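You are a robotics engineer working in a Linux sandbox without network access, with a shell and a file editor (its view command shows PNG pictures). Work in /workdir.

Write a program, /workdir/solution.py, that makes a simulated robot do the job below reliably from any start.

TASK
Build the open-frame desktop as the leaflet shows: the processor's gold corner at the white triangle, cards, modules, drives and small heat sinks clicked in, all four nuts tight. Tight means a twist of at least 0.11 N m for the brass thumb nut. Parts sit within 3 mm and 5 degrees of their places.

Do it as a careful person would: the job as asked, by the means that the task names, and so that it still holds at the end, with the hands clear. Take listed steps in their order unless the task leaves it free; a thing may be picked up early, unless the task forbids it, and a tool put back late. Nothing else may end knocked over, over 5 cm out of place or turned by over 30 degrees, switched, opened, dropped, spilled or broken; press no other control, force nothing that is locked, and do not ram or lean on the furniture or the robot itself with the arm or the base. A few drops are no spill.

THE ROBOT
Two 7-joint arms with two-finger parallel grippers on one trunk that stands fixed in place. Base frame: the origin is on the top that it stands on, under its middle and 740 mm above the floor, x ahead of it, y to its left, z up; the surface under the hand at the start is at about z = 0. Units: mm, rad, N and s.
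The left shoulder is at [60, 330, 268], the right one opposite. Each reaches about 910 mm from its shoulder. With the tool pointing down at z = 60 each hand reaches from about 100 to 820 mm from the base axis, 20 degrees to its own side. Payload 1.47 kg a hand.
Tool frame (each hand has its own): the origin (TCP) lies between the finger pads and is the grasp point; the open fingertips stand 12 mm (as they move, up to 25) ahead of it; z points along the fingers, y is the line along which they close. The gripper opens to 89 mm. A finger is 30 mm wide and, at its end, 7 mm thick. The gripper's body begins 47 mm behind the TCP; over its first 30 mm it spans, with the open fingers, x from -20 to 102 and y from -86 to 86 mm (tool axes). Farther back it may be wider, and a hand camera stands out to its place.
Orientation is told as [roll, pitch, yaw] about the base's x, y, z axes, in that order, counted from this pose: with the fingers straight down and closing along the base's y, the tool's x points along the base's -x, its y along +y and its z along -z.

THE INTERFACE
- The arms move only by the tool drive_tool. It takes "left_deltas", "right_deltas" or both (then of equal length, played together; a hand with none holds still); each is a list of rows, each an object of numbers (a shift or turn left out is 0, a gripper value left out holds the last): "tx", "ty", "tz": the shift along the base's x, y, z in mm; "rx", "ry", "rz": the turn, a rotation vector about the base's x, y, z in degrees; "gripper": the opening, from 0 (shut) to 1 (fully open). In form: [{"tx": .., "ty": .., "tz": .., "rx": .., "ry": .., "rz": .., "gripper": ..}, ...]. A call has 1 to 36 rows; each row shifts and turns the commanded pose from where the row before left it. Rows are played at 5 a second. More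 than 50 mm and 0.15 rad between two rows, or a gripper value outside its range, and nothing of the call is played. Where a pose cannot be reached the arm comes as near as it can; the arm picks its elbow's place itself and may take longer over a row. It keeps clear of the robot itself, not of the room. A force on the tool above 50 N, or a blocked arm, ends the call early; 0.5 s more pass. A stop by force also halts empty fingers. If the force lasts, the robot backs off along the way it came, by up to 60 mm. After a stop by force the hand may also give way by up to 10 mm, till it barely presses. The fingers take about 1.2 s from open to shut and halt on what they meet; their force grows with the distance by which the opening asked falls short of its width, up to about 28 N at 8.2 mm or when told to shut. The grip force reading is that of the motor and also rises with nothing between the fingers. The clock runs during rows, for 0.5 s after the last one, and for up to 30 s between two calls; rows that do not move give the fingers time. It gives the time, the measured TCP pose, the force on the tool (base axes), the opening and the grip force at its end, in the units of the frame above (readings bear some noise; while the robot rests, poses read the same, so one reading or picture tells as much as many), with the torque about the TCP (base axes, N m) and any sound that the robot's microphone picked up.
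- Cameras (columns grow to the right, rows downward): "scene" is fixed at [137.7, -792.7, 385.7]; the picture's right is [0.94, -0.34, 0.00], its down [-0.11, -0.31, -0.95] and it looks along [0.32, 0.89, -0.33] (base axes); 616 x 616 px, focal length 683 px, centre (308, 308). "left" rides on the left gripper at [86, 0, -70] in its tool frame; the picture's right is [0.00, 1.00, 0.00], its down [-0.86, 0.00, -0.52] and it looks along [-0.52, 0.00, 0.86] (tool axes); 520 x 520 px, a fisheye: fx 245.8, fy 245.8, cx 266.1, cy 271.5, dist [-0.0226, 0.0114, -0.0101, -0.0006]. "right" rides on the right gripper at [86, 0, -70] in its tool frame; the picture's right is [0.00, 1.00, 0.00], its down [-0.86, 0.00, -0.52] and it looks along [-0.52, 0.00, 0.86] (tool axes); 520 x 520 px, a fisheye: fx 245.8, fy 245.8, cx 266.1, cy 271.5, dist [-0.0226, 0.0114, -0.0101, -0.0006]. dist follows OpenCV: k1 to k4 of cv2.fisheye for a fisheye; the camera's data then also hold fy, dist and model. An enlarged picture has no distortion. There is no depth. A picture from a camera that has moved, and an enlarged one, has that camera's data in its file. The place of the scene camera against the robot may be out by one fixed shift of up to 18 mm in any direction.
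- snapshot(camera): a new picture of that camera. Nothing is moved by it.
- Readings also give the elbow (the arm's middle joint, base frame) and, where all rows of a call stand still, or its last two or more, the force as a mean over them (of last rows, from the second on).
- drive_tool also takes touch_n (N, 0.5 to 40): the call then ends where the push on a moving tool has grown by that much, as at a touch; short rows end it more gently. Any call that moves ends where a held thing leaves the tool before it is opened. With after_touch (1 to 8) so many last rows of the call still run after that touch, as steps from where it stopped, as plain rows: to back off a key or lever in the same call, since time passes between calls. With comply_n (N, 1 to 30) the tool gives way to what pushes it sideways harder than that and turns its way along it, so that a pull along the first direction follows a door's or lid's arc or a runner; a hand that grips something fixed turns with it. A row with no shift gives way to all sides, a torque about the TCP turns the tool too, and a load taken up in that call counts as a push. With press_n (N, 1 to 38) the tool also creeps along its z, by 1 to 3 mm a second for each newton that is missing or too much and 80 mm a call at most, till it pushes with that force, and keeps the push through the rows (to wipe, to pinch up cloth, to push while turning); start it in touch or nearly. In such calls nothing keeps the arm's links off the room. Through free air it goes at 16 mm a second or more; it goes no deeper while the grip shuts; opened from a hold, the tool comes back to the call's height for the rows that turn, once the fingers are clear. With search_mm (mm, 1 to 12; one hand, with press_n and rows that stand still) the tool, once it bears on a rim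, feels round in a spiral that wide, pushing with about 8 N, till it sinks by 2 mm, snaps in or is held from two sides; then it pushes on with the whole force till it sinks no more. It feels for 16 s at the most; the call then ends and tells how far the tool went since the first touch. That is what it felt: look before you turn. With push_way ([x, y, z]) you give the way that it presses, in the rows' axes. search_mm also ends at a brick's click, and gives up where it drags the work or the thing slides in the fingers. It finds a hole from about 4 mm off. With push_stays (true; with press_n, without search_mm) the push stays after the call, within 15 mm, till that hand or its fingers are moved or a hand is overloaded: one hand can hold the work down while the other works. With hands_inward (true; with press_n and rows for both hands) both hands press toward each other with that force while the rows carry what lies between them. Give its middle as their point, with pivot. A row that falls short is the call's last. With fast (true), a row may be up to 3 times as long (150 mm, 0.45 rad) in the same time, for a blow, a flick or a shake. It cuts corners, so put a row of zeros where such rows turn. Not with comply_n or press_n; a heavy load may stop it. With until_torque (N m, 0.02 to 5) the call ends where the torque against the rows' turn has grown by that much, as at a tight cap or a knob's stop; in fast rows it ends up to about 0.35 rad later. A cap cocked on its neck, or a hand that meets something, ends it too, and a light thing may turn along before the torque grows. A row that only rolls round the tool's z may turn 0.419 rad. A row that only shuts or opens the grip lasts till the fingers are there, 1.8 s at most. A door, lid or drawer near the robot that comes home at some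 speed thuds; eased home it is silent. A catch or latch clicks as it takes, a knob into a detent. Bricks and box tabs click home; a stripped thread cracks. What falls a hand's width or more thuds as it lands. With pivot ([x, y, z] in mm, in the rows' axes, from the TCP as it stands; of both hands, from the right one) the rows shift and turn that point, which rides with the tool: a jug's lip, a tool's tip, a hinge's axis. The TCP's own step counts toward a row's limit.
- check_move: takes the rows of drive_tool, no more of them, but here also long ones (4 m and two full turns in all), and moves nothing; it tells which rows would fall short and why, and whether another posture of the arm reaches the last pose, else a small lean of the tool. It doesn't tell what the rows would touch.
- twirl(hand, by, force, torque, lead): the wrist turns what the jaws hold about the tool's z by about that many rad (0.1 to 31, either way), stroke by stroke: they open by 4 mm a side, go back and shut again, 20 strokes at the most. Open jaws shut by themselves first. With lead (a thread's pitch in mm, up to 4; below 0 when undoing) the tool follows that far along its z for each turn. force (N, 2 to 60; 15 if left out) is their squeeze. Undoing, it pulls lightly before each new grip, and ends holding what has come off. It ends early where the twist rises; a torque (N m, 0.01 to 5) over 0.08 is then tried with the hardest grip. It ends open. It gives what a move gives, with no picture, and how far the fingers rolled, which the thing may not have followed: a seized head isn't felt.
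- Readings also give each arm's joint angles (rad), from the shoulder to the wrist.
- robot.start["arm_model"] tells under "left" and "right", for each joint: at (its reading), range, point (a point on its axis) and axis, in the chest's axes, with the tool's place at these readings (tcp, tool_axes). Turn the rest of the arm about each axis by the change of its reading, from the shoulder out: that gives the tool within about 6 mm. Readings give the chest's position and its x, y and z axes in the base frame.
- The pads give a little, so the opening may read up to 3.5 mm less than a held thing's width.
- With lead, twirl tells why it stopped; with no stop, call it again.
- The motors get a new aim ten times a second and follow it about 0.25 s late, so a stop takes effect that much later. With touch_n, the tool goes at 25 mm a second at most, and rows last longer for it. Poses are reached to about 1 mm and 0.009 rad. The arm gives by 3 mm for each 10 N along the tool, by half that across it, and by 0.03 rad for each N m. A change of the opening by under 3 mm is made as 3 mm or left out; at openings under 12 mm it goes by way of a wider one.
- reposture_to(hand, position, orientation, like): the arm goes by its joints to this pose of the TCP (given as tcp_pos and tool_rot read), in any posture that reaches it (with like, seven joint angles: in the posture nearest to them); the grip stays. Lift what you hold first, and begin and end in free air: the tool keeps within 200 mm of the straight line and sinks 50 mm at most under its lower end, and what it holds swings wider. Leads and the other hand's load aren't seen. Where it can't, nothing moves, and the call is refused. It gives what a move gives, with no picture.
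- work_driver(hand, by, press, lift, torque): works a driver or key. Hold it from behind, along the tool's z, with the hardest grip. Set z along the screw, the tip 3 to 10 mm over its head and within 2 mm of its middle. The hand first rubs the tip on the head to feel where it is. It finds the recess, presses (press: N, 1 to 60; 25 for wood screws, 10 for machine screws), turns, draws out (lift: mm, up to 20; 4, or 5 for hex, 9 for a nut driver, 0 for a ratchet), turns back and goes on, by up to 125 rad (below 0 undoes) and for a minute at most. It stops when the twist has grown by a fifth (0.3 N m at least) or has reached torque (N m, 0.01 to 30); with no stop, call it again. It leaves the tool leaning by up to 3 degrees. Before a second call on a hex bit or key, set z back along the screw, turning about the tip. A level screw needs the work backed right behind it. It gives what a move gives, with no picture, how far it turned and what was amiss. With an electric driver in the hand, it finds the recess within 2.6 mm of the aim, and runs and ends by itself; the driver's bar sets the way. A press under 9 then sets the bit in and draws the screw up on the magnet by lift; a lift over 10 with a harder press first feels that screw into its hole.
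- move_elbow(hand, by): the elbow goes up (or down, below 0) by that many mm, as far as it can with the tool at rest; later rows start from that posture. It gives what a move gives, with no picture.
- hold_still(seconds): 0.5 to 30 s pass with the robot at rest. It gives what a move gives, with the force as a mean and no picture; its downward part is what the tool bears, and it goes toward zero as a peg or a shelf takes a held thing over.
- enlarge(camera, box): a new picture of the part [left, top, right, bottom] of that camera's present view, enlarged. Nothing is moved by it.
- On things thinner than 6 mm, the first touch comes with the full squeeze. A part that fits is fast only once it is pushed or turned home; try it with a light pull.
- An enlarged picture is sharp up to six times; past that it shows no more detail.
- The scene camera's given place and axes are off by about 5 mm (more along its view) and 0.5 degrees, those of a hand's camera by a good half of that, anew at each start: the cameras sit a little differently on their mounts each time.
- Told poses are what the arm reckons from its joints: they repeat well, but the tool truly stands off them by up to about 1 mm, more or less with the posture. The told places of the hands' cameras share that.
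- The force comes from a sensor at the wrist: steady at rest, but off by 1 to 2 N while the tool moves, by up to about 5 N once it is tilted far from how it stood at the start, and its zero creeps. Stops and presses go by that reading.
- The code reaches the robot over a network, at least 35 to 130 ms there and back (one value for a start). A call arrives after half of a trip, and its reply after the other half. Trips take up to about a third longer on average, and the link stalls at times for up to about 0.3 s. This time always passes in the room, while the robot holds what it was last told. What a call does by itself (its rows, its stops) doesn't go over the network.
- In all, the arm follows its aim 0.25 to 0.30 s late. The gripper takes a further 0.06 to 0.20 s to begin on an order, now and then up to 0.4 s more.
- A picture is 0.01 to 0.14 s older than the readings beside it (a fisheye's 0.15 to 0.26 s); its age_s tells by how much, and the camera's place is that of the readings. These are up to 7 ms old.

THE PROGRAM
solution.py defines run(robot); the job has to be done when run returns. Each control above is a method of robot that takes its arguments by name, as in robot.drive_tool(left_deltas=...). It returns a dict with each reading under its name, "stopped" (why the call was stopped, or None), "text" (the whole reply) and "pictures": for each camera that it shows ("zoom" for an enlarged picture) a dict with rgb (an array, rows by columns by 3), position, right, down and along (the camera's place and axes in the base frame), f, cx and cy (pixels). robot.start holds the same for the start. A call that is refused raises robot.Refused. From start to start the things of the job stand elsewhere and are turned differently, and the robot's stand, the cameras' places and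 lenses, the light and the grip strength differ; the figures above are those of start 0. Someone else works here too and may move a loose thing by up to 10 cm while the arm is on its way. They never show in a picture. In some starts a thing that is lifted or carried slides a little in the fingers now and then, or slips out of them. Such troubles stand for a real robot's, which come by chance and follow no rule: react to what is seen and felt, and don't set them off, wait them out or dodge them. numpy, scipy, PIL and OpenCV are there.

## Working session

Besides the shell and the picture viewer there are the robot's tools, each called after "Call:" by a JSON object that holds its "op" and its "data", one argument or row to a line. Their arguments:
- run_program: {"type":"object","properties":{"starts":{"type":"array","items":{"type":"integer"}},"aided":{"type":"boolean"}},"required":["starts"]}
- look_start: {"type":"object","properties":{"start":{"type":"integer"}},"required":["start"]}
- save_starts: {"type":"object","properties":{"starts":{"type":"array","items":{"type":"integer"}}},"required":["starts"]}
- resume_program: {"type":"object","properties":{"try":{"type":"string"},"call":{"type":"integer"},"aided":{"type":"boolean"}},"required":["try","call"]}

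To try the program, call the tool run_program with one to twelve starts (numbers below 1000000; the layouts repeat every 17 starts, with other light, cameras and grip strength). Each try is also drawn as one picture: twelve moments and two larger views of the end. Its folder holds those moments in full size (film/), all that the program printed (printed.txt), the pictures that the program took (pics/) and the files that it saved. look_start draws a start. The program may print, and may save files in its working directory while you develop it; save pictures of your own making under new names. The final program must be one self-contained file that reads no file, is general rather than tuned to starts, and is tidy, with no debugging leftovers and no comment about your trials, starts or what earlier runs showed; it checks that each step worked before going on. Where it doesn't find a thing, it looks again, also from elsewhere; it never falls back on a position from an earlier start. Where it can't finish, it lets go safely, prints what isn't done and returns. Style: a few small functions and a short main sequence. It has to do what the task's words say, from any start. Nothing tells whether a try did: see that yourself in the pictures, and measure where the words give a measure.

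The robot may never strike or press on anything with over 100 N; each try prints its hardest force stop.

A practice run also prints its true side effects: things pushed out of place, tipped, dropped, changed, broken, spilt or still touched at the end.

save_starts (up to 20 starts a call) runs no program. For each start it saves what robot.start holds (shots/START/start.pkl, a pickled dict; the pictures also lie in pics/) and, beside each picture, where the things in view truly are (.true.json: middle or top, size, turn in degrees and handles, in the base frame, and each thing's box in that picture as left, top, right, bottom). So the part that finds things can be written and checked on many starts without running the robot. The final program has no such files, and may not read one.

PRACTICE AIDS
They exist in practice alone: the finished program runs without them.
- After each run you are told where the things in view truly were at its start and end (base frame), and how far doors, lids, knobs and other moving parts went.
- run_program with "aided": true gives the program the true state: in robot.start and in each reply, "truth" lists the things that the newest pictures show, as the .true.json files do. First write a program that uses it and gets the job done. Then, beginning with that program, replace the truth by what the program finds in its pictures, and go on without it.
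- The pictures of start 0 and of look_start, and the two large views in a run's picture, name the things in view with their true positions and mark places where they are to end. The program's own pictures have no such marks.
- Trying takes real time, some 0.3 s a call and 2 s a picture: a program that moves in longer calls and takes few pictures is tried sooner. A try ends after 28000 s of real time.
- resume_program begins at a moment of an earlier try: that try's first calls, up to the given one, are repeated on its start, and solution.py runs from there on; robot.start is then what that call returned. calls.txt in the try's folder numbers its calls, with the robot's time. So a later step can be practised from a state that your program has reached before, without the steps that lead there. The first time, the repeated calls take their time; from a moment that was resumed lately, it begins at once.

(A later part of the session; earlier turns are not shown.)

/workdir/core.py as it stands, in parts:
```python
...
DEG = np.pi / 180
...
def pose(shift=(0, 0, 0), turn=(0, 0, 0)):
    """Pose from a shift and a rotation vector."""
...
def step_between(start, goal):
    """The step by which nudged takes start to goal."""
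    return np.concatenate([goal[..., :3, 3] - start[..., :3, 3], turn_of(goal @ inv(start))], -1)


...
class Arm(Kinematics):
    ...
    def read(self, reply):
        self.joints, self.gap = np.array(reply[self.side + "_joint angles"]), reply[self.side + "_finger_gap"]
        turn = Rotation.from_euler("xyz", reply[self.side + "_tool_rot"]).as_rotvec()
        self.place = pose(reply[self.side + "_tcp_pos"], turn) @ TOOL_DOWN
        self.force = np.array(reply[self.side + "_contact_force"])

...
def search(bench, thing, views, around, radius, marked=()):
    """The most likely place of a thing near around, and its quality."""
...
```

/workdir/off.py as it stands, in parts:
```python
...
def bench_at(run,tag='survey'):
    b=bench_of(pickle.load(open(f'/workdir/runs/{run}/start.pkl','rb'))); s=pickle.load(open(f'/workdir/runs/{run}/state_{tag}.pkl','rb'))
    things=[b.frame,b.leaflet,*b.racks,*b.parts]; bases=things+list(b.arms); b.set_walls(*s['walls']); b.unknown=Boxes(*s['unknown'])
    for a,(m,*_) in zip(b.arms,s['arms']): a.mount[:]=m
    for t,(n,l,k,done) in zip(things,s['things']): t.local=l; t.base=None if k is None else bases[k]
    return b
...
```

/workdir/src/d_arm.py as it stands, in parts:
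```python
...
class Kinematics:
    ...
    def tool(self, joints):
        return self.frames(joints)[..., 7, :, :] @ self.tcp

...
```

```bash
cd /workdir; python3 - <<'E'
import cv2,glob,numpy as np
fs=sorted(glob.glob('runs/029_start85/film/*.png'))[4:10]
ims=[cv2.resize(cv2.imread(f),(420,420),interpolation=cv2.INTER_AREA) for f in fs]
for im,f in zip(ims,fs): cv2.putText(im,f.split('/')[-1],(3,14),0,.5,(0,255,255))
cv2.imwrite('v/a.png',np.vstack([np.hstack(ims[:3]),np.hstack(ims[3:])]))
E
grep -n "stopped\|HARD\|heard" runs/029_start85/dev.txt | grep -v "' touch'\|twirl\|snap\|it sank" | cut -c1-260; grep -n "follow frame \[5.6" -B14 runs/029_start91/dev.txt | cut -c1-170;  grep -n "follow card rack \[1.7" -B75 runs/029_start81/dev.txt | grep -v "repos\|hold_" | cut -c1-170 | tail -14
```

```text
75:  123 t221 drive l 6x{tz: -14.04} {touch_n: 4} -> [406.2, 120.0, 53.7] F [-0.1, 0.3, 0.3] g 30.8 {'stopped': ' the force on the tool changed by as much as was asked;'}
113:  162 t281 drive l 6x{tz: -13.2} {touch_n: 4} -> [292.4, 119.1, 54.2] F [0.4, 0.4, 0.8] g 33.9 {'stopped': ' the force on the tool changed by as much as was asked;'}
166:  217 t374 drive r 6x{tz: -13.46} {touch_n: 4} -> [462.3, 121.3, 54.8] F [0.0, -0.5, 0.4] g 56.0 {'stopped': ' the force on the tool changed by as much as was asked;'}
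189:  238 t397 drive r 11x{tz: -26.0} {touch_n: 4} -> [461.6, 121.5, 70.6] F [-1.0, -0.6, 1.7] g 0.0 {'stopped': ' the force on the tool changed by as much as was asked;'}
209:  258 t417 drive r 11x{tz: -26.0} {touch_n: 4} -> [461.8, 121.5, 70.5] F [-0.5, -0.8, 0.3] g 0.0 {'stopped': ' the force on the tool changed by as much as was asked;'}
277:  354 t579 drive l 6x{tz: -13.99} {touch_n: 4} -> [457.4, 120.3, 52.2] F [0.4, 0.6, 0.6] g 56.0 {'stopped': ' the force on the tool changed by as much as was asked;'}
315:  392 t650 drive l 26x{tz: -61.55} {touch_n: 4} -> [406.2, 119.5, 56.3] F [0.2, 0.5, 0.3] g 59.8 {'stopped': ' the force on the tool changed by as much as was asked;'}
357:  435 t719 drive l 15x{tz: -34.9} {touch_n: 4} -> [412.7, 119.7, 85.4] F [0.1, 0.1, 1.1] g 59.8 {'stopped': ' the force on the tool changed by as much as was asked;'}
395:  474 t780 drive l 9x{tz: -20.21} {touch_n: 4} -> [380.9, 144.0, 105.7] F [0.6, 0.3, 1.0] g 17.5 {'stopped': ' the force on the tool changed by as much as was asked;'}
459:  534 t992 drive l 3x{tz: 38.0} {} -> [349.8, -104.9, 91.2] F [0.4, 0.5, 0.7] g 0.0 {'stopped': ' the held thing left the tool; the commanded pose is no'}
585:  736 t1384 repos l  {hand: left} -> [338.9, 116.1, 136.4] F [5.1, 9.7, -4.5] g 0.0 {'stopped': ' the held thing left the tool; the commanded pose is no', 'stopped (left hand)': 'the held thing left the tool; the commanded pose is now the measured one'}
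626:  802 t1503 drive r 1x{gripper: 0.0} {} -> [412.6, 174.3, 63.6] F [0.0, -0.1, 0.0] g 0.0 {'stopped': ' the held thing left the tool; the commanded pose is no'}
819:  1095 t2068 drive l 9x{tz: -20.53} {touch_n: 4} -> [430.6, 144.9, 106.1] F [0.2, 1.2, 1.1] g 17.5 {'stopped': ' the force on the tool changed by as much as was asked;'}
894:  1169 t2288 drive r 9x{tz: -19.88} {touch_n: 4} -> [381.6, 95.5, 106.5] F [-0.3, 0.4, -0.6] g 17.8 {'stopped': ' the force on the tool changed by as much as was asked;'}
1492:  2109 t4114 drive r 17x{tz: -40.0} {touch_n: 4} -> [318.4, -213.0, 33.1] F [-1.2, 0.1, 0.2] g 14.0 {'stopped': ' the force on the tool changed by as much as was asked;'}
1533:  2177 t4246 drive l 3x{tx: -4.88, ty: 14.54, tz: -16.64, rx: 1.6, ry: 10.6, rz: 8.8} {} -> [224.7, -133.6, 63.4] F [0.3, 1.4, 0.9] g 25.2 {'stopped': ' the arm was blocked (hand on something outside); the c'} J [0.85, 1.1, 0.1, 1.11, 0.58, 1.93, -2.34] E
1756:  2548 t4881 drive l 6x{tz: -13.81} {touch_n: 4} -> [407.1, 56.5, 67.0] F [0.1, -0.1, 1.3] g 6.6 {'stopped': ' the force on the tool changed by as much as was asked;'}
1794:  2586 t4927 drive l 7x{tz: -15.2} {touch_n: 4} -> [405.6, 182.2, 66.3] F [0.5, -0.1, 2.0] g 6.6 {'stopped': ' the force on the tool changed by as much as was asked;'}
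1875:  2704 t5096 drive l 7x{tz: -16.59} {touch_n: 4} -> [294.2, 59.2, 73.8] F [0.4, -0.4, 1.1] g 12.9 {'stopped': ' the force on the tool changed by as much as was asked;'}
1880:  2706 t5104 drive l 5x{tz: -11.38} {touch_n: 4} -> [293.5, 59.5, 72.4] F [0.9, -0.3, 1.8] g 12.9 {'stopped': ' the force on the tool changed by as much as was asked;'}
1884:  2708 t5110 drive l 5x{tz: -10.88} {touch_n: 4} -> [293.8, 59.3, 72.0] F [0.1, -0.1, 2.0] g 13.3 {'stopped': ' the force on the tool changed by as much as was asked;'}
1888:  2710 t5115 drive l 5x{tz: -10.19} {touch_n: 4} -> [293.6, 59.8, 71.3] F [0.3, -0.5, 1.9] g 13.3 {'stopped': ' the force on the tool changed by as much as was asked;'}
1893:  2712 t5122 drive l 5x{tz: -10.19} {touch_n: 4} -> [292.8, 59.7, 71.3] F [-0.2, -0.1, 1.8] g 13.3 {'stopped': ' the force on the tool changed by as much as was asked;'}
1897:  2714 t5128 drive l 5x{tz: -9.99} {touch_n: 4} -> [293.3, 59.6, 71.1] F [0.0, -0.4, 2.6] g 13.3 {'stopped': ' the force on the tool changed by as much as was asked;'}
1961:  2813 t5270 drive l 6x{tz: -13.92} {touch_n: 4} -> [292.7, 174.2, 56.5] F [0.3, -0.4, 1.8] g 22.8 {'stopped': ' the force on the tool changed by as much as was asked;'}
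2040:  2917 t5429 drive l 7x{tz: -14.71} {touch_n: 4} -> [291.4, 216.7, 57.6] F [0.1, -0.2, 3.2] g 22.8 {'stopped': ' the force on the tool changed by as much as was asked;'}
2056:  2931 t5445 drive l 11x{tz: -26.0} {touch_n: 4} -> [292.0, 193.3, 96.8] F [-0.2, -0.5, 2.2] g 0.0 {'stopped': ' the force on the tool changed by as much as was asked;'}
2070:  2945 t5459 drive l 11x{tz: -26.0} {touch_n: 4} -> [291.6, 193.7, 96.5] F [-0.1, -0.3, 2.4] g 0.0 {'stopped': ' the force on the tool changed by as much as was asked;'}
2131:  3034 t5591 drive r 7x{tz: -14.78} {touch_n: 4} -> [293.0, 193.0, 61.5] F [-1.2, 0.0, -0.7] g 22.8 {'stopped': ' the force on the tool changed by as much as was asked;'}
2151:  3052 t5610 drive r 11x{tz: -26.0} {touch_n: 4} -> [291.5, 194.2, 96.9] F [-0.8, 0.4, -0.5] g 0.0 {'stopped': ' the force on the tool changed by as much as was asked;'}
2162:  3063 t5619 drive r 1x{tx: -0.19, ty: -1.0, tz: -1.48} {} -> [291.3, 204.0, 95.5] F [-0.6, 1.0, 0.6] g 0.0 {'stopped': ' the arm was blocked; the commanded pose is now the mea'} J [1.14, 0.48, 0.02, 1.81, -0.02, 0.8, -0.42] E [134.0, -164.0, 504.0]
2274:  3201 t5841 drive l 11x{tz: -26.0} {touch_n: 4} -> [291.2, 192.6, 96.4] F [0.4, -0.3, 2.5] g 0.0 {'stopped': ' the force on the tool changed by as much as was asked;'}
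2287:  3214 t5854 drive l 11x{tz: -26.0} {touch_n: 4} -> [291.2, 193.1, 96.6] F [0.3, 0.0, 2.7] g 0.0 {'stopped': ' the force on the tool changed by as much as was asked;'}
2348:  3303 t5993 drive l 7x{tz: -14.77} {touch_n: 4} -> [292.8, 193.8, 60.8] F [0.3, -0.2, 2.0] g 6.6 {'stopped': ' the force on the tool changed by as much as was asked;'}
2363:  3316 t6008 drive l 11x{tz: -26.0} {touch_n: 4} -> [291.8, 193.0, 96.4] F [-0.2, 0.1, 2.3] g 0.0 {'stopped': ' the force on the tool changed by as much as was asked;'}
2409:  3396 t6117 drive r 12x{tx: -9.35, ty: 26.29, tz: -35.3} {touch_n: 5} -> [367.5, -105.0, 45.4] F [-1.0, 0.0, -1.0] g 10.8 {'stopped': ' the force on the tool changed by as much as was asked;'}
2425:  3413 t6148 drive l 12x{tx: 0.76, ty: -1.15, tz: -44.98} {touch_n: 5} -> [369.6, -85.4, 44.8] F [0.0, 0.8, 3.0] g 10.8 {'stopped': ' the force on the tool changed by as much as was asked;'}
2443:  3432 t6182 drive l 12x{tx: -1.25, ty: 4.12, tz: -44.79} {touch_n: 5} -> [374.1, -77.8, 50.8] F [-0.1, -0.7, 1.6] g 28.0 {'stopped': ' the force on the tool changed by as much as was asked;'}
2468:  3459 t6223 drive r 12x{tx: 17.22, ty: -4.49, tz: -41.33} {touch_n: 5} -> [361.6, -80.6, 49.1] F [-1.3, 0.0, -0.7] g 10.8 {'stopped': ' the force on the tool changed by as much as was asked;'}
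2484:  3476 t6249 drive l 12x{tx: 3.13, ty: 6.68, tz: -44.39} {touch_n: 5} -> [372.3, -77.9, 50.3] F [0.4, -0.3, 1.1] g 28.0 {'stopped': ' the force on the tool changed by as much as was asked;'}
2509:  3503 t6288 drive r 12x{tx: 3.18, ty: -2.12, tz: -44.84} {touch_n: 5} -> [360.3, -63.0, 67.0] F [-0.8, -0.8, -0.7] g 28.0 {'stopped': ' the force on the tool changed by as much as was asked;'}
2525:  3520 t6314 drive l 12x{tx: 7.64, ty: 8.78, tz: -43.47} {touch_n: 5} -> [386.4, -91.6, 55.0] F [0.2, -0.1, 1.9] g 28.0 {'stopped': ' the force on the tool changed by as much as was asked;'}
2575:  3572 t6409 drive r 8x{tz: -17.1} {touch_n: 4} -> [426.9, 274.8, 69.9] F [-0.6, -0.7, -2.0] g 10.5 {'stopped': ' the force on the tool changed by as much as was asked;'}
2580:  3574 t6423 drive r 4x{tz: -7.45} {touch_n: 4} -> [427.0, 275.1, 65.4] F [-0.4, -0.1, -0.6] g 10.5 {'stopped': ' the force on the tool changed by as much as was asked;'}
2600:  3592 t6444 drive r 11x{tz: -26.0} {touch_n: 4} -> [413.9, 279.2, 111.9] F [-0.3, -0.3, -0.6] g 0.0 {'stopped': ' the force on the tool changed by as much as was asked;'}
2642:  3636 t6504 drive l 8x{tz: -16.87} {touch_n: 4} -> [420.6, 228.7, 83.2] F [0.1, -0.3, 2.0] g 15.0 {'stopped': ' the force on the tool changed by as much as was asked;'}
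2658:  3650 t6521 drive l 11x{tz: -26.0} {touch_n: 4} -> [415.0, 235.5, 111.8] F [-0.5, 0.2, 2.6] g 0.0 {'stopped': ' the force on the tool changed by as much as was asked;'}
2722:  3751 t6665 drive l 14x{tz: -31.91} {touch_n: 4} -> [353.6, -15.0, 141.4] F [-0.4, 0.0, 1.0] g 11.5 {'stopped': ' the force on the tool changed by as much as was asked;'}
2727:  3753 t6669 drive l 4x{tz: -7.72} {touch_n: 4} -> [353.8, -15.5, 122.8] F [-0.6, 0.1, 3.1] g 11.5 {'stopped': ' the force on the tool changed by as much as was asked;'}
2976:  4198 t7394 drive r 13x{tz: -30.94} {touch_n: 4} -> [398.2, -12.7, 139.9] F [-0.9, 0.5, -3.2] g 11.9 {'stopped': ' the force on the tool changed by as much as was asked;'}
2981:  4200 t7414 drive r 4x{tz: -8.63} {touch_n: 4} -> [398.0, -13.8, 122.0] F [-1.4, 2.8, -1.1] g 11.9 {'stopped': ' the force on the tool changed by as much as was asked;'}
3019:  4238 t7472 drive l 14x{tz: -31.75} {touch_n: 4} -> [443.2, -13.7, 123.7] F [0.3, -0.3, 2.9] g 11.5 {'stopped': ' the force on the tool changed by as much as was asked;'}
3037:  4254 t7489 drive l 11x{tz: -26.0} {touch_n: 4} -> [443.1, -13.1, 149.8] F [0.1, -0.2, 3.0] g 0.0 {'stopped': ' the force on the tool changed by as much as was asked;'}
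914-  937 t2252 drive l 4x{tx: 42.49, ty: 43.52, tz: 24.07, rx: 0.12, ry: 0.14, rz: -0.48} {} -> [323.6, 171.5, 228.3] F [-0.3, 0.7, 0.5] g 30.5 
915-  fit check_hold #939 q0.28 d [-0.29, 0.39, -0.14] [-0.5, 0.0, 0.0] f242 err 
916-choose network card right [(11.3, [4.0, 12.0, 44.0], [-0.01, 0.0, -1.0], 0.0)] (0.0s)
917-  940 t2259 repos l  {hand: left} -> [332.7, 329.6, 622.0] F [-1.6, -0.1, 1.4] g 30.5 
918-941 reposture_to REFUSED it found no way there; nothing moved
919-  942 t2261 repos r  {hand: right} -> [434.6, 207.3, 169.1] F [-0.6, -0.6, -1.1] g 10.3 
920-  943 t2263 repos r  {hand: right} -> [383.8, 263.1, 211.5] F [-0.5, -0.7, -1.1] g 10.3 
921-  944 t2264 repos r  {hand: right} -> [407.6, 292.6, 114.5] F [-0.8, -0.9, -1.0] g 10.3 
922-  fit check_hold #946 q0.28 d [-0.4, 0.99, 0.98] [-0.3, -0.8, 0.1] f241 err 
923-  fit check_frame #948 q0.04 d [0.2, -1.81, 0.33] [0.0, 0.0, 0.3] f715 err 
924-  949 t2272 repos r  {hand: right} -> [548.6, -41.5, 467.4] F [-0.5, -0.5, -1.2] g 10.3 
925-  950 t2274 repos r  {hand: right} -> [332.2, -329.2, 621.2] F [-0.1, -0.7, -1.2] g 10.3 
926-  951 t2276 repos l  {hand: left} -> [337.4, 193.2, 344.2] F [-1.2, -0.1, 1.2] g 30.5 
927-  954 t2279 repos l  {hand: left} -> [417.9, 298.6, 301.1] F [-1.3, 0.0, 0.7] g 30.5 
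928:follow frame [5.6, -16.7, -0.2, 0.0, 0.1, 0.2]
970-  1030 t2356 drive l 2x{tx: 3.09, ty: 8.76, tz: -17.96, rx: -0.14, rz: 0.25} {} -> [426.9, 514.0, 81.4] F [0.5, 1.0, -0.4] g 30.8 
971-  1031 t2359 drive l 12x{tx: 6.26, ty: 17.88, tz: -40.82} {touch_n: 5} -> [432.7, 532.4, 40.8] F [0.4, 0.9, -0.1] g 30.8 
972-  1032 t2360 drive l 1x{gripper: 0.0} {} -> [432.7, 532.4, 40.9] F [0.3, 0.6, -0.2] g 22.0 
973-  1033 t2362 drive l 5x{tx: -0.86, ty: 0.2, tz: 22.29, rx: -0.12, ry: -0.06} {touch_n: np.float64(5.593461934411353)} -> [431.7, 532.1, 63.4] F [0.3, 0.7, -1.1] g 22.
974-  1034 t2363 drive l 3x{tz: 38.0} {} -> [431.6, 532.2, 101.2] F [0.3, 0.7, -1.1] g 22.0 
975-  fit check_hold #1036 q0.51 d [-0.25, -0.21, -0.41] [0.3, 0.0, 0.2] f288 err 
976-choose network card left [(23.0, [35.0, 72.0, 21.0], [-0.87, 0.0, 0.5], 0.0), (10.6, [4.0, 12.0, 43.0], [0.0, 0.0, -1.0], 4.4)] (0.2s)
979-     UNLIKE [0.5, 0.19, 0.0, 2.04, 1.01, 1.21, 1.9] [0.36, 0.37, -0.37, 2.05, -0.4, 1.0, -0.45] from [0.16, 0.18, -0.54, 2.41, -0.7, 0.37, -1.58]
980-SAY network card: the network card slipped out of the fingers
982-  1040 t2376 drive l 1x{gripper: 1.0} {} -> [182.7, 395.8, 302.8] F [1.2, 0.0, -0.2] g 88.8 
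994-  1070 t2413 drive r 1x{gripper: 1.0} {} -> [169.9, -182.7, 310.0] F [-0.2, -1.0, -1.2] g 88.4 
1000-follow frame [1.4, -0.5, -0.2, 0.0, -0.1, 0.1]
1001-follow parts rack [0.0, -0.5, 0.0, 0.0, 0.0, -0.1]
1002:follow card rack [1.7, -33.6, 0.1, 0.0, 0.0, -16.2]
```

View /workdir/v/a.png

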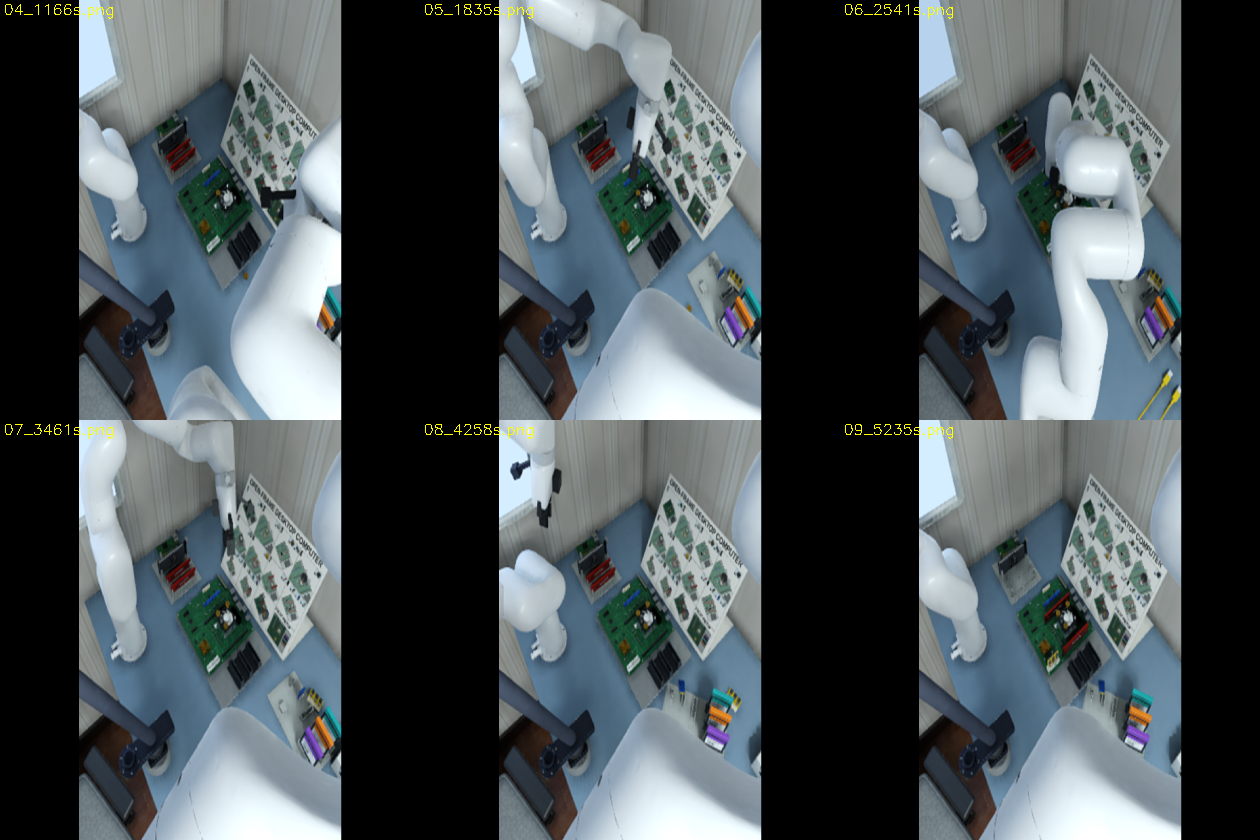

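```bash
cd /workdir; cat > t41.py <<'E'
from off import *
import re,ast
for run in sorted(glob.glob('runs/02[69]_*')):
    L=open(run+'/dev.txt').read().split('\n')
    for i,l in enumerate(L):
        if 'UNLIKE' in l and 'left the tool' in L[i-1]:
            like,now,frm=[np.array(ast.literal_eval(x)) for x in re.findall(r'\[.*?\]',l)]
            b=bench_at(run[5:]); a=b.arms[' repos r' in L[i-1]]
            ts=np.linspace(0,1,101); J=frm+ts[:,None]*(like-frm); k=np.linalg.norm(J-now,axis=1).argmin()
            T=a.tool(J); t=a.tool(now)
            chord=np.linspace(T[0,:3,3],T[-1,:3,3],101)
            print(run[-2:],L[i-1].split()[0],'frac',ts[k],'dj',(now-J[k]).round(2),'span',(like-frm).round(1),'\n   from',T[0,:3,3].round(),'to',T[-1,:3,3].round(),'at',t[:3,3].round(),'mine',T[k,:3,3].round(),'off path',np.linalg.norm(T[:,:3,3]-t[:3,3],axis=1).min().round(),'off chord',np.linalg.norm(chord-t[:3,3],axis=1).min().round(),'minz',T[:,2,3].min().round(), re.search(r'F \[.*?\]',L[i-1])[0])
E
python3 t41.py; python3 lg.py 029_start81 14 -v | sed -n 12,18p | cut -c1-200; grep -n " 103[5-9] " runs/029_start81/dev.txt | cut -c1-200; cat src/d_arm.py | sed -n 1,200p
```

```text
77 290 frac 0.11 dj [-0.01 -0.03 -0.02 -0.02 -0.01  0.07 -0.12] span [ 0.1 -1.2 -0.   1.7 -0.9 -0.8 -0.3] 
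   from [ 316. -332.   93.] to [ 244. -107.  156.] at [ 341. -306.  136.] mine [ 329. -319.  110.] off path 9.0 off chord 49.0 minz 93.0 F [0.3, -0.3, 3.1]
81 1038 frac 0.32 dj [ 0.09  0.19 -0.   -0.24 -0.25  0.36  0.02] span [ 0.3  0.   0.5 -0.4  1.7  0.8  3.5] 
   from [494. 531.  83.] to [402. -53. 214.] at [520. 413.  87.] mine [519. 398.  88.] off path 1.0 off chord 48.0 minz 83.0 F [1.1, -3.5, -0.2]
85 736 frac 0.4 dj [ 0.02 -0.07 -0.03  0.09 -0.02 -0.08  0.05] span [-1.2 -0.1 -0.   0.9  1.3  0.2 -0.7] 
   from [371. -52. 219.] to [354. 188. 158.] at [341. 115. 138.] mine [341. 101. 142.] off path 6.0 off chord 41.0 minz 136.0 F [5.1, 9.7, -4.5]
86 1016 frac 0.0 dj [0. 0. 0. 0. 0. 0. 0.] span [-0.3 -1.2  0.   0.5 -0.3  0.6 -0.1] 
   from [462. 526. 179.] to [156. 506. 307.] at [462. 526. 179.] mine [462. 526. 179.] off path 0.0 off chord 0.0 minz 179.0 F [-0.1, 0.6, -0.5]
  1034 t2363 drive l 3x{tz: 38.0} {} -> [431.6,532.2,101.2] F [0.3,0.7,-1.1] g 22.0 
  fit check_hold #1036 q0.51 d [-0.25,-0.21,-0.41] [0.3,0.0,0.2] f288 err 
choose network card left [(23.0,[35.0,72.0,21.0],[-0.87,0.0,0.5],0.0),(10.6,[4.0,12.0,43.0],[0.0,0.0,-1.0],4.4)] (0.2s)
  1038 t2370 repos l  {hand: left} -> [519.6,410.9,87.7] F [1.1,-3.5,-0.2] g 0.0 {'stopped': ' the held thing left the tool; the commanded pose is no','stopped (left hand)': 'the held thing left 
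     UNLIKE [0.5,0.19,0.0,2.04,1.01,1.21,1.9] [0.36,0.37,-0.37,2.05,-0.4,1.0,-0.45] from [0.16,0.18,-0.54,2.41,-0.7,0.37,-1.58]
SAY network card: the network card slipped out of the fingers
  1040 t2376 drive l 1x{gripper: 1.0} {} -> [182.7,395.8,302.8] F [1.2,0.0,-0.2] g 88.8 
977:  1037 t2368 repos l  {hand: left} -> [493.8, 528.9, 81.7] F [0.4, 0.8, -1.0] g 22.0 
978:  1038 t2370 repos l  {hand: left} -> [519.6, 410.9, 87.7] F [1.1, -3.5, -0.2] g 0.0 {'stopped': ' the held thing left the tool; the commanded pose is no', 'stopped (left hand)': 'the held thing l
981:  1039 t2374 repos l  {hand: left} -> [182.8, 395.8, 302.7] F [1.2, -0.2, 0.0] g 0.0 
# ---------------------------------------------------------------- the arms

OPEN = 89.0
TOOL_DOWN = pose(turn=np.pi * Y)
# The right arm's links when it stands straight up, from its foot: the joint that carries each, and its box.
LINKS = [(0, (0, 0, 0, 0, -50, 270, 70)), (0, (0, 0, 0, 0, -10, 0, 76)), (1, (-15, 15, -15, 85, 253, 283, 46)),
         (2, (-20, 20, 85, 95, 243, 392, 36)), (2, (-10, 10, -10, 85, 355, 390, 40)), (3, (0, 0, 0, 10, 400, 520, 44)),
         (3, (25, 70, -85, 45, 540, 578, 32)), (4, (-40, 45, -85, -80, 575, 665, 32)),
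         (4, (-37, -13, -80, 12, 645, 665, 32)), (4, (-25, -25, 0, 0, 660, 770, 44)),
         (5, (-43, -7, -65, -50, 815, 922, 24)), (6, (-110, -13, -35, 33, 892, 915, 30)),
         (6, (-101, -101, 0, 0, 895, 985, 41)), (6, (-70, -70, 0, 0, 930, 940, 40))]
PALM = [(-5, 5, -33, 33, -100, -67, 20), (-7, 7, -22, 22, -125, -110, 30), (-58, -28, -18, 18, -131, -84),
        (0, 0, -20, 20, -165, -160, 38), (74, 102, -13, 13, -100, -62), (35, 80, -4, 4, -130, -90)]
TRUNK = [(0, 0, 0, 0, 0, 80, 48), (-110, 35, -15, 15, 110, 135, 15), (-70, -70, 0, 0, 100, 700, 42)]


def fingertip(gap):
    """How far the fingertips stand ahead of the TCP."""
    return np.sqrt(55 ** 2 - (gap / 2 - 9) ** 2) - 30


def finger_rows(gap):
    y, tip = gap / 2, fingertip(gap)
    rows = [(-15, 15, y, y + 7, tip - 40, tip), (-9, 9, y + 7, y + 14, tip - 45, tip - 11),
            (-15, 15, min(y + 3, 14), y + 18, -60, tip - 54), (-15, 15, y + 3, y + 18, tip - 54, tip - 40),
            (-10, 10, y + 14, y + 33, tip - 72, tip - 50), (-8, 8, y + 25, y + 52 - gap / 9, -95, tip - 62)]
    return [(x0, x1, side * y0, side * y1, z0, z1) for x0, x1, y0, y1, z0, z1 in rows for side in (1, -1)]


def hand_boxes(gap, slack=0.0):
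    """The room that the hand takes up as each finger opens by slack."""
    ends = np.array([finger_rows(gap), finger_rows(min(gap + 2 * slack, OPEN))]).reshape(2, -1, 3, 2)
    return Boxes.of(list(np.stack([ends.min((0, 3)), ends.max((0, 3))], -1).reshape(-1, 6)) + PALM)


def between_fingers(gap):
    return Boxes.of([(-15, 15, -gap / 2 - 1, gap / 2 + 1, fingertip(gap) - 40, fingertip(gap))])


@lru_cache(maxsize=8)
def hand_shape(gap):
    """The parts of the hand that its own camera sees."""
    return Shape([box("dark", *row) for row in finger_rows(gap)[:10] + [(-28, 28, -55, 55, -130, -45)]])


def downward(position, yaw):
    return pose(position, np.multiply.outer(yaw, Z)) @ TOOL_DOWN


class Kinematics:
    """One arm's joints and links, for stacks of joint angles."""

    def __init__(self, start, side):
        model = start["arm_model"][side]
        chest = pose_of_axes(start["chest position"], *start["chest axes"])
        self.limits = np.array(model["range"]).T
        self.points, self.axes = placed(chest, np.array(model["point"])), turned(chest, unit(np.array(model["axis"])))
        self.zero, self.tcp = np.array(model["at"]), chest @ pose_of_axes(model["tcp"], *model["tool_axes"])
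        self.foot = self.points[0] * [1, 1, 0]
        self.rolling = np.eye(7)[6] * (self.axes[6] @ self.tcp[:3, 2]).round()  # the joints' change as the tool rolls
        self.carriers = [joint for joint, _ in LINKS]
        self.links = Boxes.of(row for _, row in LINKS)
        self.links.poses[:, 1, 3] *= self.axes[0, 2].round()
        self.links = self.links.at(pose(self.foot))
        self.links.poses = inv(self.frames(np.zeros(7))[self.carriers]) @ self.links.poses

    def frames(self, joints):
        """How the foot and each of the seven links have moved."""
        moves = pose(turn=(joints - self.zero)[..., None] * self.axes)
        moves[..., :3, 3] = self.points - np.einsum("...nij,nj->...ni", moves[..., :3, :3], self.points)
        frames = [np.broadcast_to(np.eye(4), moves.shape[:-3] + (4, 4))]
        for joint in range(7):
            frames.append(frames[-1] @ moves[..., joint, :, :])
        return np.stack(frames, -3)

    def tool(self, joints):
        return self.frames(joints)[..., 7, :, :] @ self.tcp

    def link_boxes(self, joints):
        return Boxes(self.frames(joints)[..., self.carriers, :, :] @ self.links.poses, self.links.half, self.links.radius)

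    def outreach(self, joints):
        """How far the wrist stands out ahead of the shoulder. Where that is little, the robot picks postures of its own."""
        frames = self.frames(joints)
        ahead = np.cross(turned(frames[..., 3, :, :], self.axes[3]), Z)
        return ((placed(frames[..., 5, :, :], self.points[5]) - self.foot) * ahead).sum(-1)

    def solve(self, tools, joints, swivel=None, rounds=25):
        """Joint angles for the tool poses, from a first guess, and whether they reach them."""
        joints = np.array(np.broadcast_to(joints, tools.shape[:-2] + (7,)))
        weights = np.r_[np.full(3, 1 / 300), 1, 1, 1]
        for turn in range(rounds + 1):
            frames = self.frames(joints)
            tool = frames[..., 7, :, :] @ self.tcp
            error = step_between(tool, tools) * weights
            if turn == rounds:
                break
            axes = np.einsum("...nij,nj->...ni", frames[..., :7, :3, :3], self.axes)
            points = np.einsum("...nij,nj->...ni", frames[..., :7, :3, :3], self.points) + frames[..., :7, :3, 3]
            rates = np.concatenate([np.cross(axes, tool[..., None, :3, 3] - points), axes], -1) * weights
            inverse = rates @ inv(np.swapaxes(rates, -1, -2) @ rates + 2e-4 * np.eye(6))
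            wish = np.zeros_like(joints)
            if swivel is not None and turn < rounds - 4:
                wish[..., 2] = 0.7 * (swivel - joints[..., 2])
            step = wish + (inverse @ (error[..., None] - np.swapaxes(rates, -1, -2) @ wish[..., None]))[..., 0]
            joints = joints + step / np.maximum(1, np.abs(step[..., :6]).max(-1, keepdims=True) / 0.5)
            joints[..., :6] = np.clip(joints[..., :6], self.limits[0, :6] + 0.06, self.limits[1, :6] - 0.06)
        if swivel is not None:
            joints[..., 6] = (joints[..., 6] + np.pi) % (2 * np.pi) - np.pi
        inside = (np.abs(joints[..., 6]) < self.limits[1, 6] - 0.1) & (joints[..., 3] > 0.4)
        return joints, inside & (np.abs(error).max(-1) < 1e-3)

    def guess(self, tools, swivel, twist):
        """A first guess of the joint angles, with the elbow up."""
        wrist = backed(tools, 240)[..., :3, 3] - self.foot
        bearing = np.arctan2(wrist[..., 1], wrist[..., 0]) * self.axes[0, 2]
        joints = np.tile([0, 0, swivel, 1.9, twist, 1.2, 0], bearing.shape + (1,))
        joints[..., 0] = bearing - swivel
        joints[..., 6] = turn_of(inv(self.tool(joints)) @ tools)[..., 2] * self.rolling[6]
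        return joints
```

```bash
cd /workdir; cat >> t41.py <<'E'
            k2=np.linalg.norm(T[:,:3,3]-t[:3,3],axis=1).argmin(); print('   by position frac',ts[k2],'turn off (deg)',(step_between(T[k2],t)[3:]/DEG).round(1),'least turn off',(np.linalg.norm(step_between(T,t)[:,3:],axis=1).min()/DEG).round(1), 'stray',np.linalg.norm(T[:,:3,3]-chord,axis=1).max().round())
E
python3 t41.py | grep "by pos"; grep -h "reposture" runs/029_start81/calls.txt | sed -n 1,2p | cut -c1-400; sed -n '1036,1040p' runs/029_start81/calls.txt | cut -c1-420; cat probe_like.py | head -30
```

```text
   by position frac 0.24 turn off (deg) [2.  5.9 0.7] least turn off 4.3 stray 75.0
   by position frac 0.29 turn off (deg) [15.5 15.8 -3.3] least turn off 20.3 stray 99.0
   by position frac 0.45 turn off (deg) [ 5.  -7.2 -1.2] least turn off 5.4 stray 82.0
   by position frac 0.0 turn off (deg) [ 0.  0. -0.] least turn off 0.0 stray 44.0
1 10.2 s reposture_to
2 11.9 s reposture_to
1036 2364.2 s enlarge
1037 2367.8 s reposture_to
1038 2370.2 s reposture_to
1039 2374.1 s reposture_to
1040 2376.1 s drive_tool
import sys; sys.path.insert(0,'/workdir')
import devlog
def run(robot):
    spy=devlog.Spy(robot); b=Bench(spy)
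    b.set_walls(690,b.left+10); b.unknown=Boxes.of([(150,900,-900,900,0,115),(500,900,-300,500,0,270),(-200,150,-900,900,0,60)])
    rng=np.random.default_rng(); n=0
    a=b.arms[1]; b.make_way(a); sc=b.scene(a); home=np.array([0.48,-0.82,0,2.45,0.05,1.26,-0.2])
    for k in range(56):
        kind=k%4
        for _ in range(3000):
            j=rng.uniform([-.6,-1.7,0,2.5,-.9,.8,-2],[1,-.9,0,2.95,.9,1.9,2])
            if kind in(0,1): j[3]=rng.uniform(3.0,3.099)
            if kind==2: j[6]=rng.choice([-1,1])*rng.uniform(2.9,2.954)
            if kind==3: j[1]=rng.uniform(-1.96,-1.55)
            if a.room_for(j,a.hand(),sc)>=20: break
        else: continue
        try:
            a.travel(home,sc); devlog.log('GOAL',devlog.r(j,3),devlog.r(a.tool(j)[:3,3],0)); a.travel(j,sc)
        except Trouble as e: devlog.log('TROUBLE',e)
```

```bash
cd /workdir; cat >> t41.py <<'E'
            w=step_between(T[0],T[-1])[3:]; S=pose(turn=ts[:,None]*w)@T[0]; e=np.linalg.norm(step_between(S,t)[:,3:],axis=1)
            print('   slerp total',(np.linalg.norm(w)/DEG).round(),'frac',ts[e.argmin()],'off',(e.min()/DEG).round(1),'| per joint frac',((now-frm)/(like-frm+1e-9)).round(2).tolist(),(now-frm).round(2).tolist())
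E
python3 t41.py | grep "slerp"; grep -h -B1 "UNLIKE" runs/029_*/dev.txt | grep -v "^--" | python3 -c "
import sys,re,ast,numpy as np
L=sys.stdin.read().split('\n')
for a,b in zip(L[::2],L[1::2]):
    like,now,frm=[np.array(ast.literal_eval(x)) for x in re.findall(r'\[.*?\]',b)]
    d=now-like
    if 'left the tool' not in a and np.abs(d[[1,3,4,5,6]]).max()>.1: print(a.split()[:2],d.round(2).tolist(),'like',like.tolist())
" | head -20; grep -c UNLIKE runs/029_*/dev.txt | cut -d: -f2 | paste -sd' '; grep " repos " runs/029_start81/dev.txt | wc -l
```

```text
   slerp total 72.0 frac 0.17 off 2.5 | per joint frac [0.0, 0.14, 0.67, 0.1, 0.12, 0.02, 0.54] [0.0, -0.16, -0.02, 0.17, -0.11, -0.02, -0.15]
   slerp total 153.0 frac 0.0 off 63.9 | per joint frac [0.59, 19.0, 0.31, 0.97, 0.18, 0.75, 0.32] [0.2, 0.19, 0.17, -0.36, 0.3, 0.63, 1.13]
   slerp total 122.0 frac 0.36 off 19.6 | per joint frac [0.38, 1.1, 1.25, 0.5, 0.39, 0.0, 0.33] [-0.48, -0.11, -0.05, 0.43, 0.52, 0.0, -0.23]
   slerp total 21.0 frac 0.0 off 0.0 | per joint frac [-0.0, -0.0, 0.0, 0.0, -0.0, 0.0, -0.0] [0.0, 0.0, 0.0, 0.0, 0.0, 0.0, 0.0]
['3152', 't5772'] [-0.93, 0.55, 1.16, -0.02, -0.13, -0.06, -1.03] like [1.05, 0.67, 0.0, 2.31, 0.14, -1.33, -1.03]
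['3156', 't5780'] [-1.14, 0.01, 0.67, -0.56, -1.71, -1.02, 2.04] like [-0.34, -0.61, 0.05, 2.22, -0.89, 0.39, -1.04]
1 0 3 2 1 1 3 2 7 1 0 2
266
```

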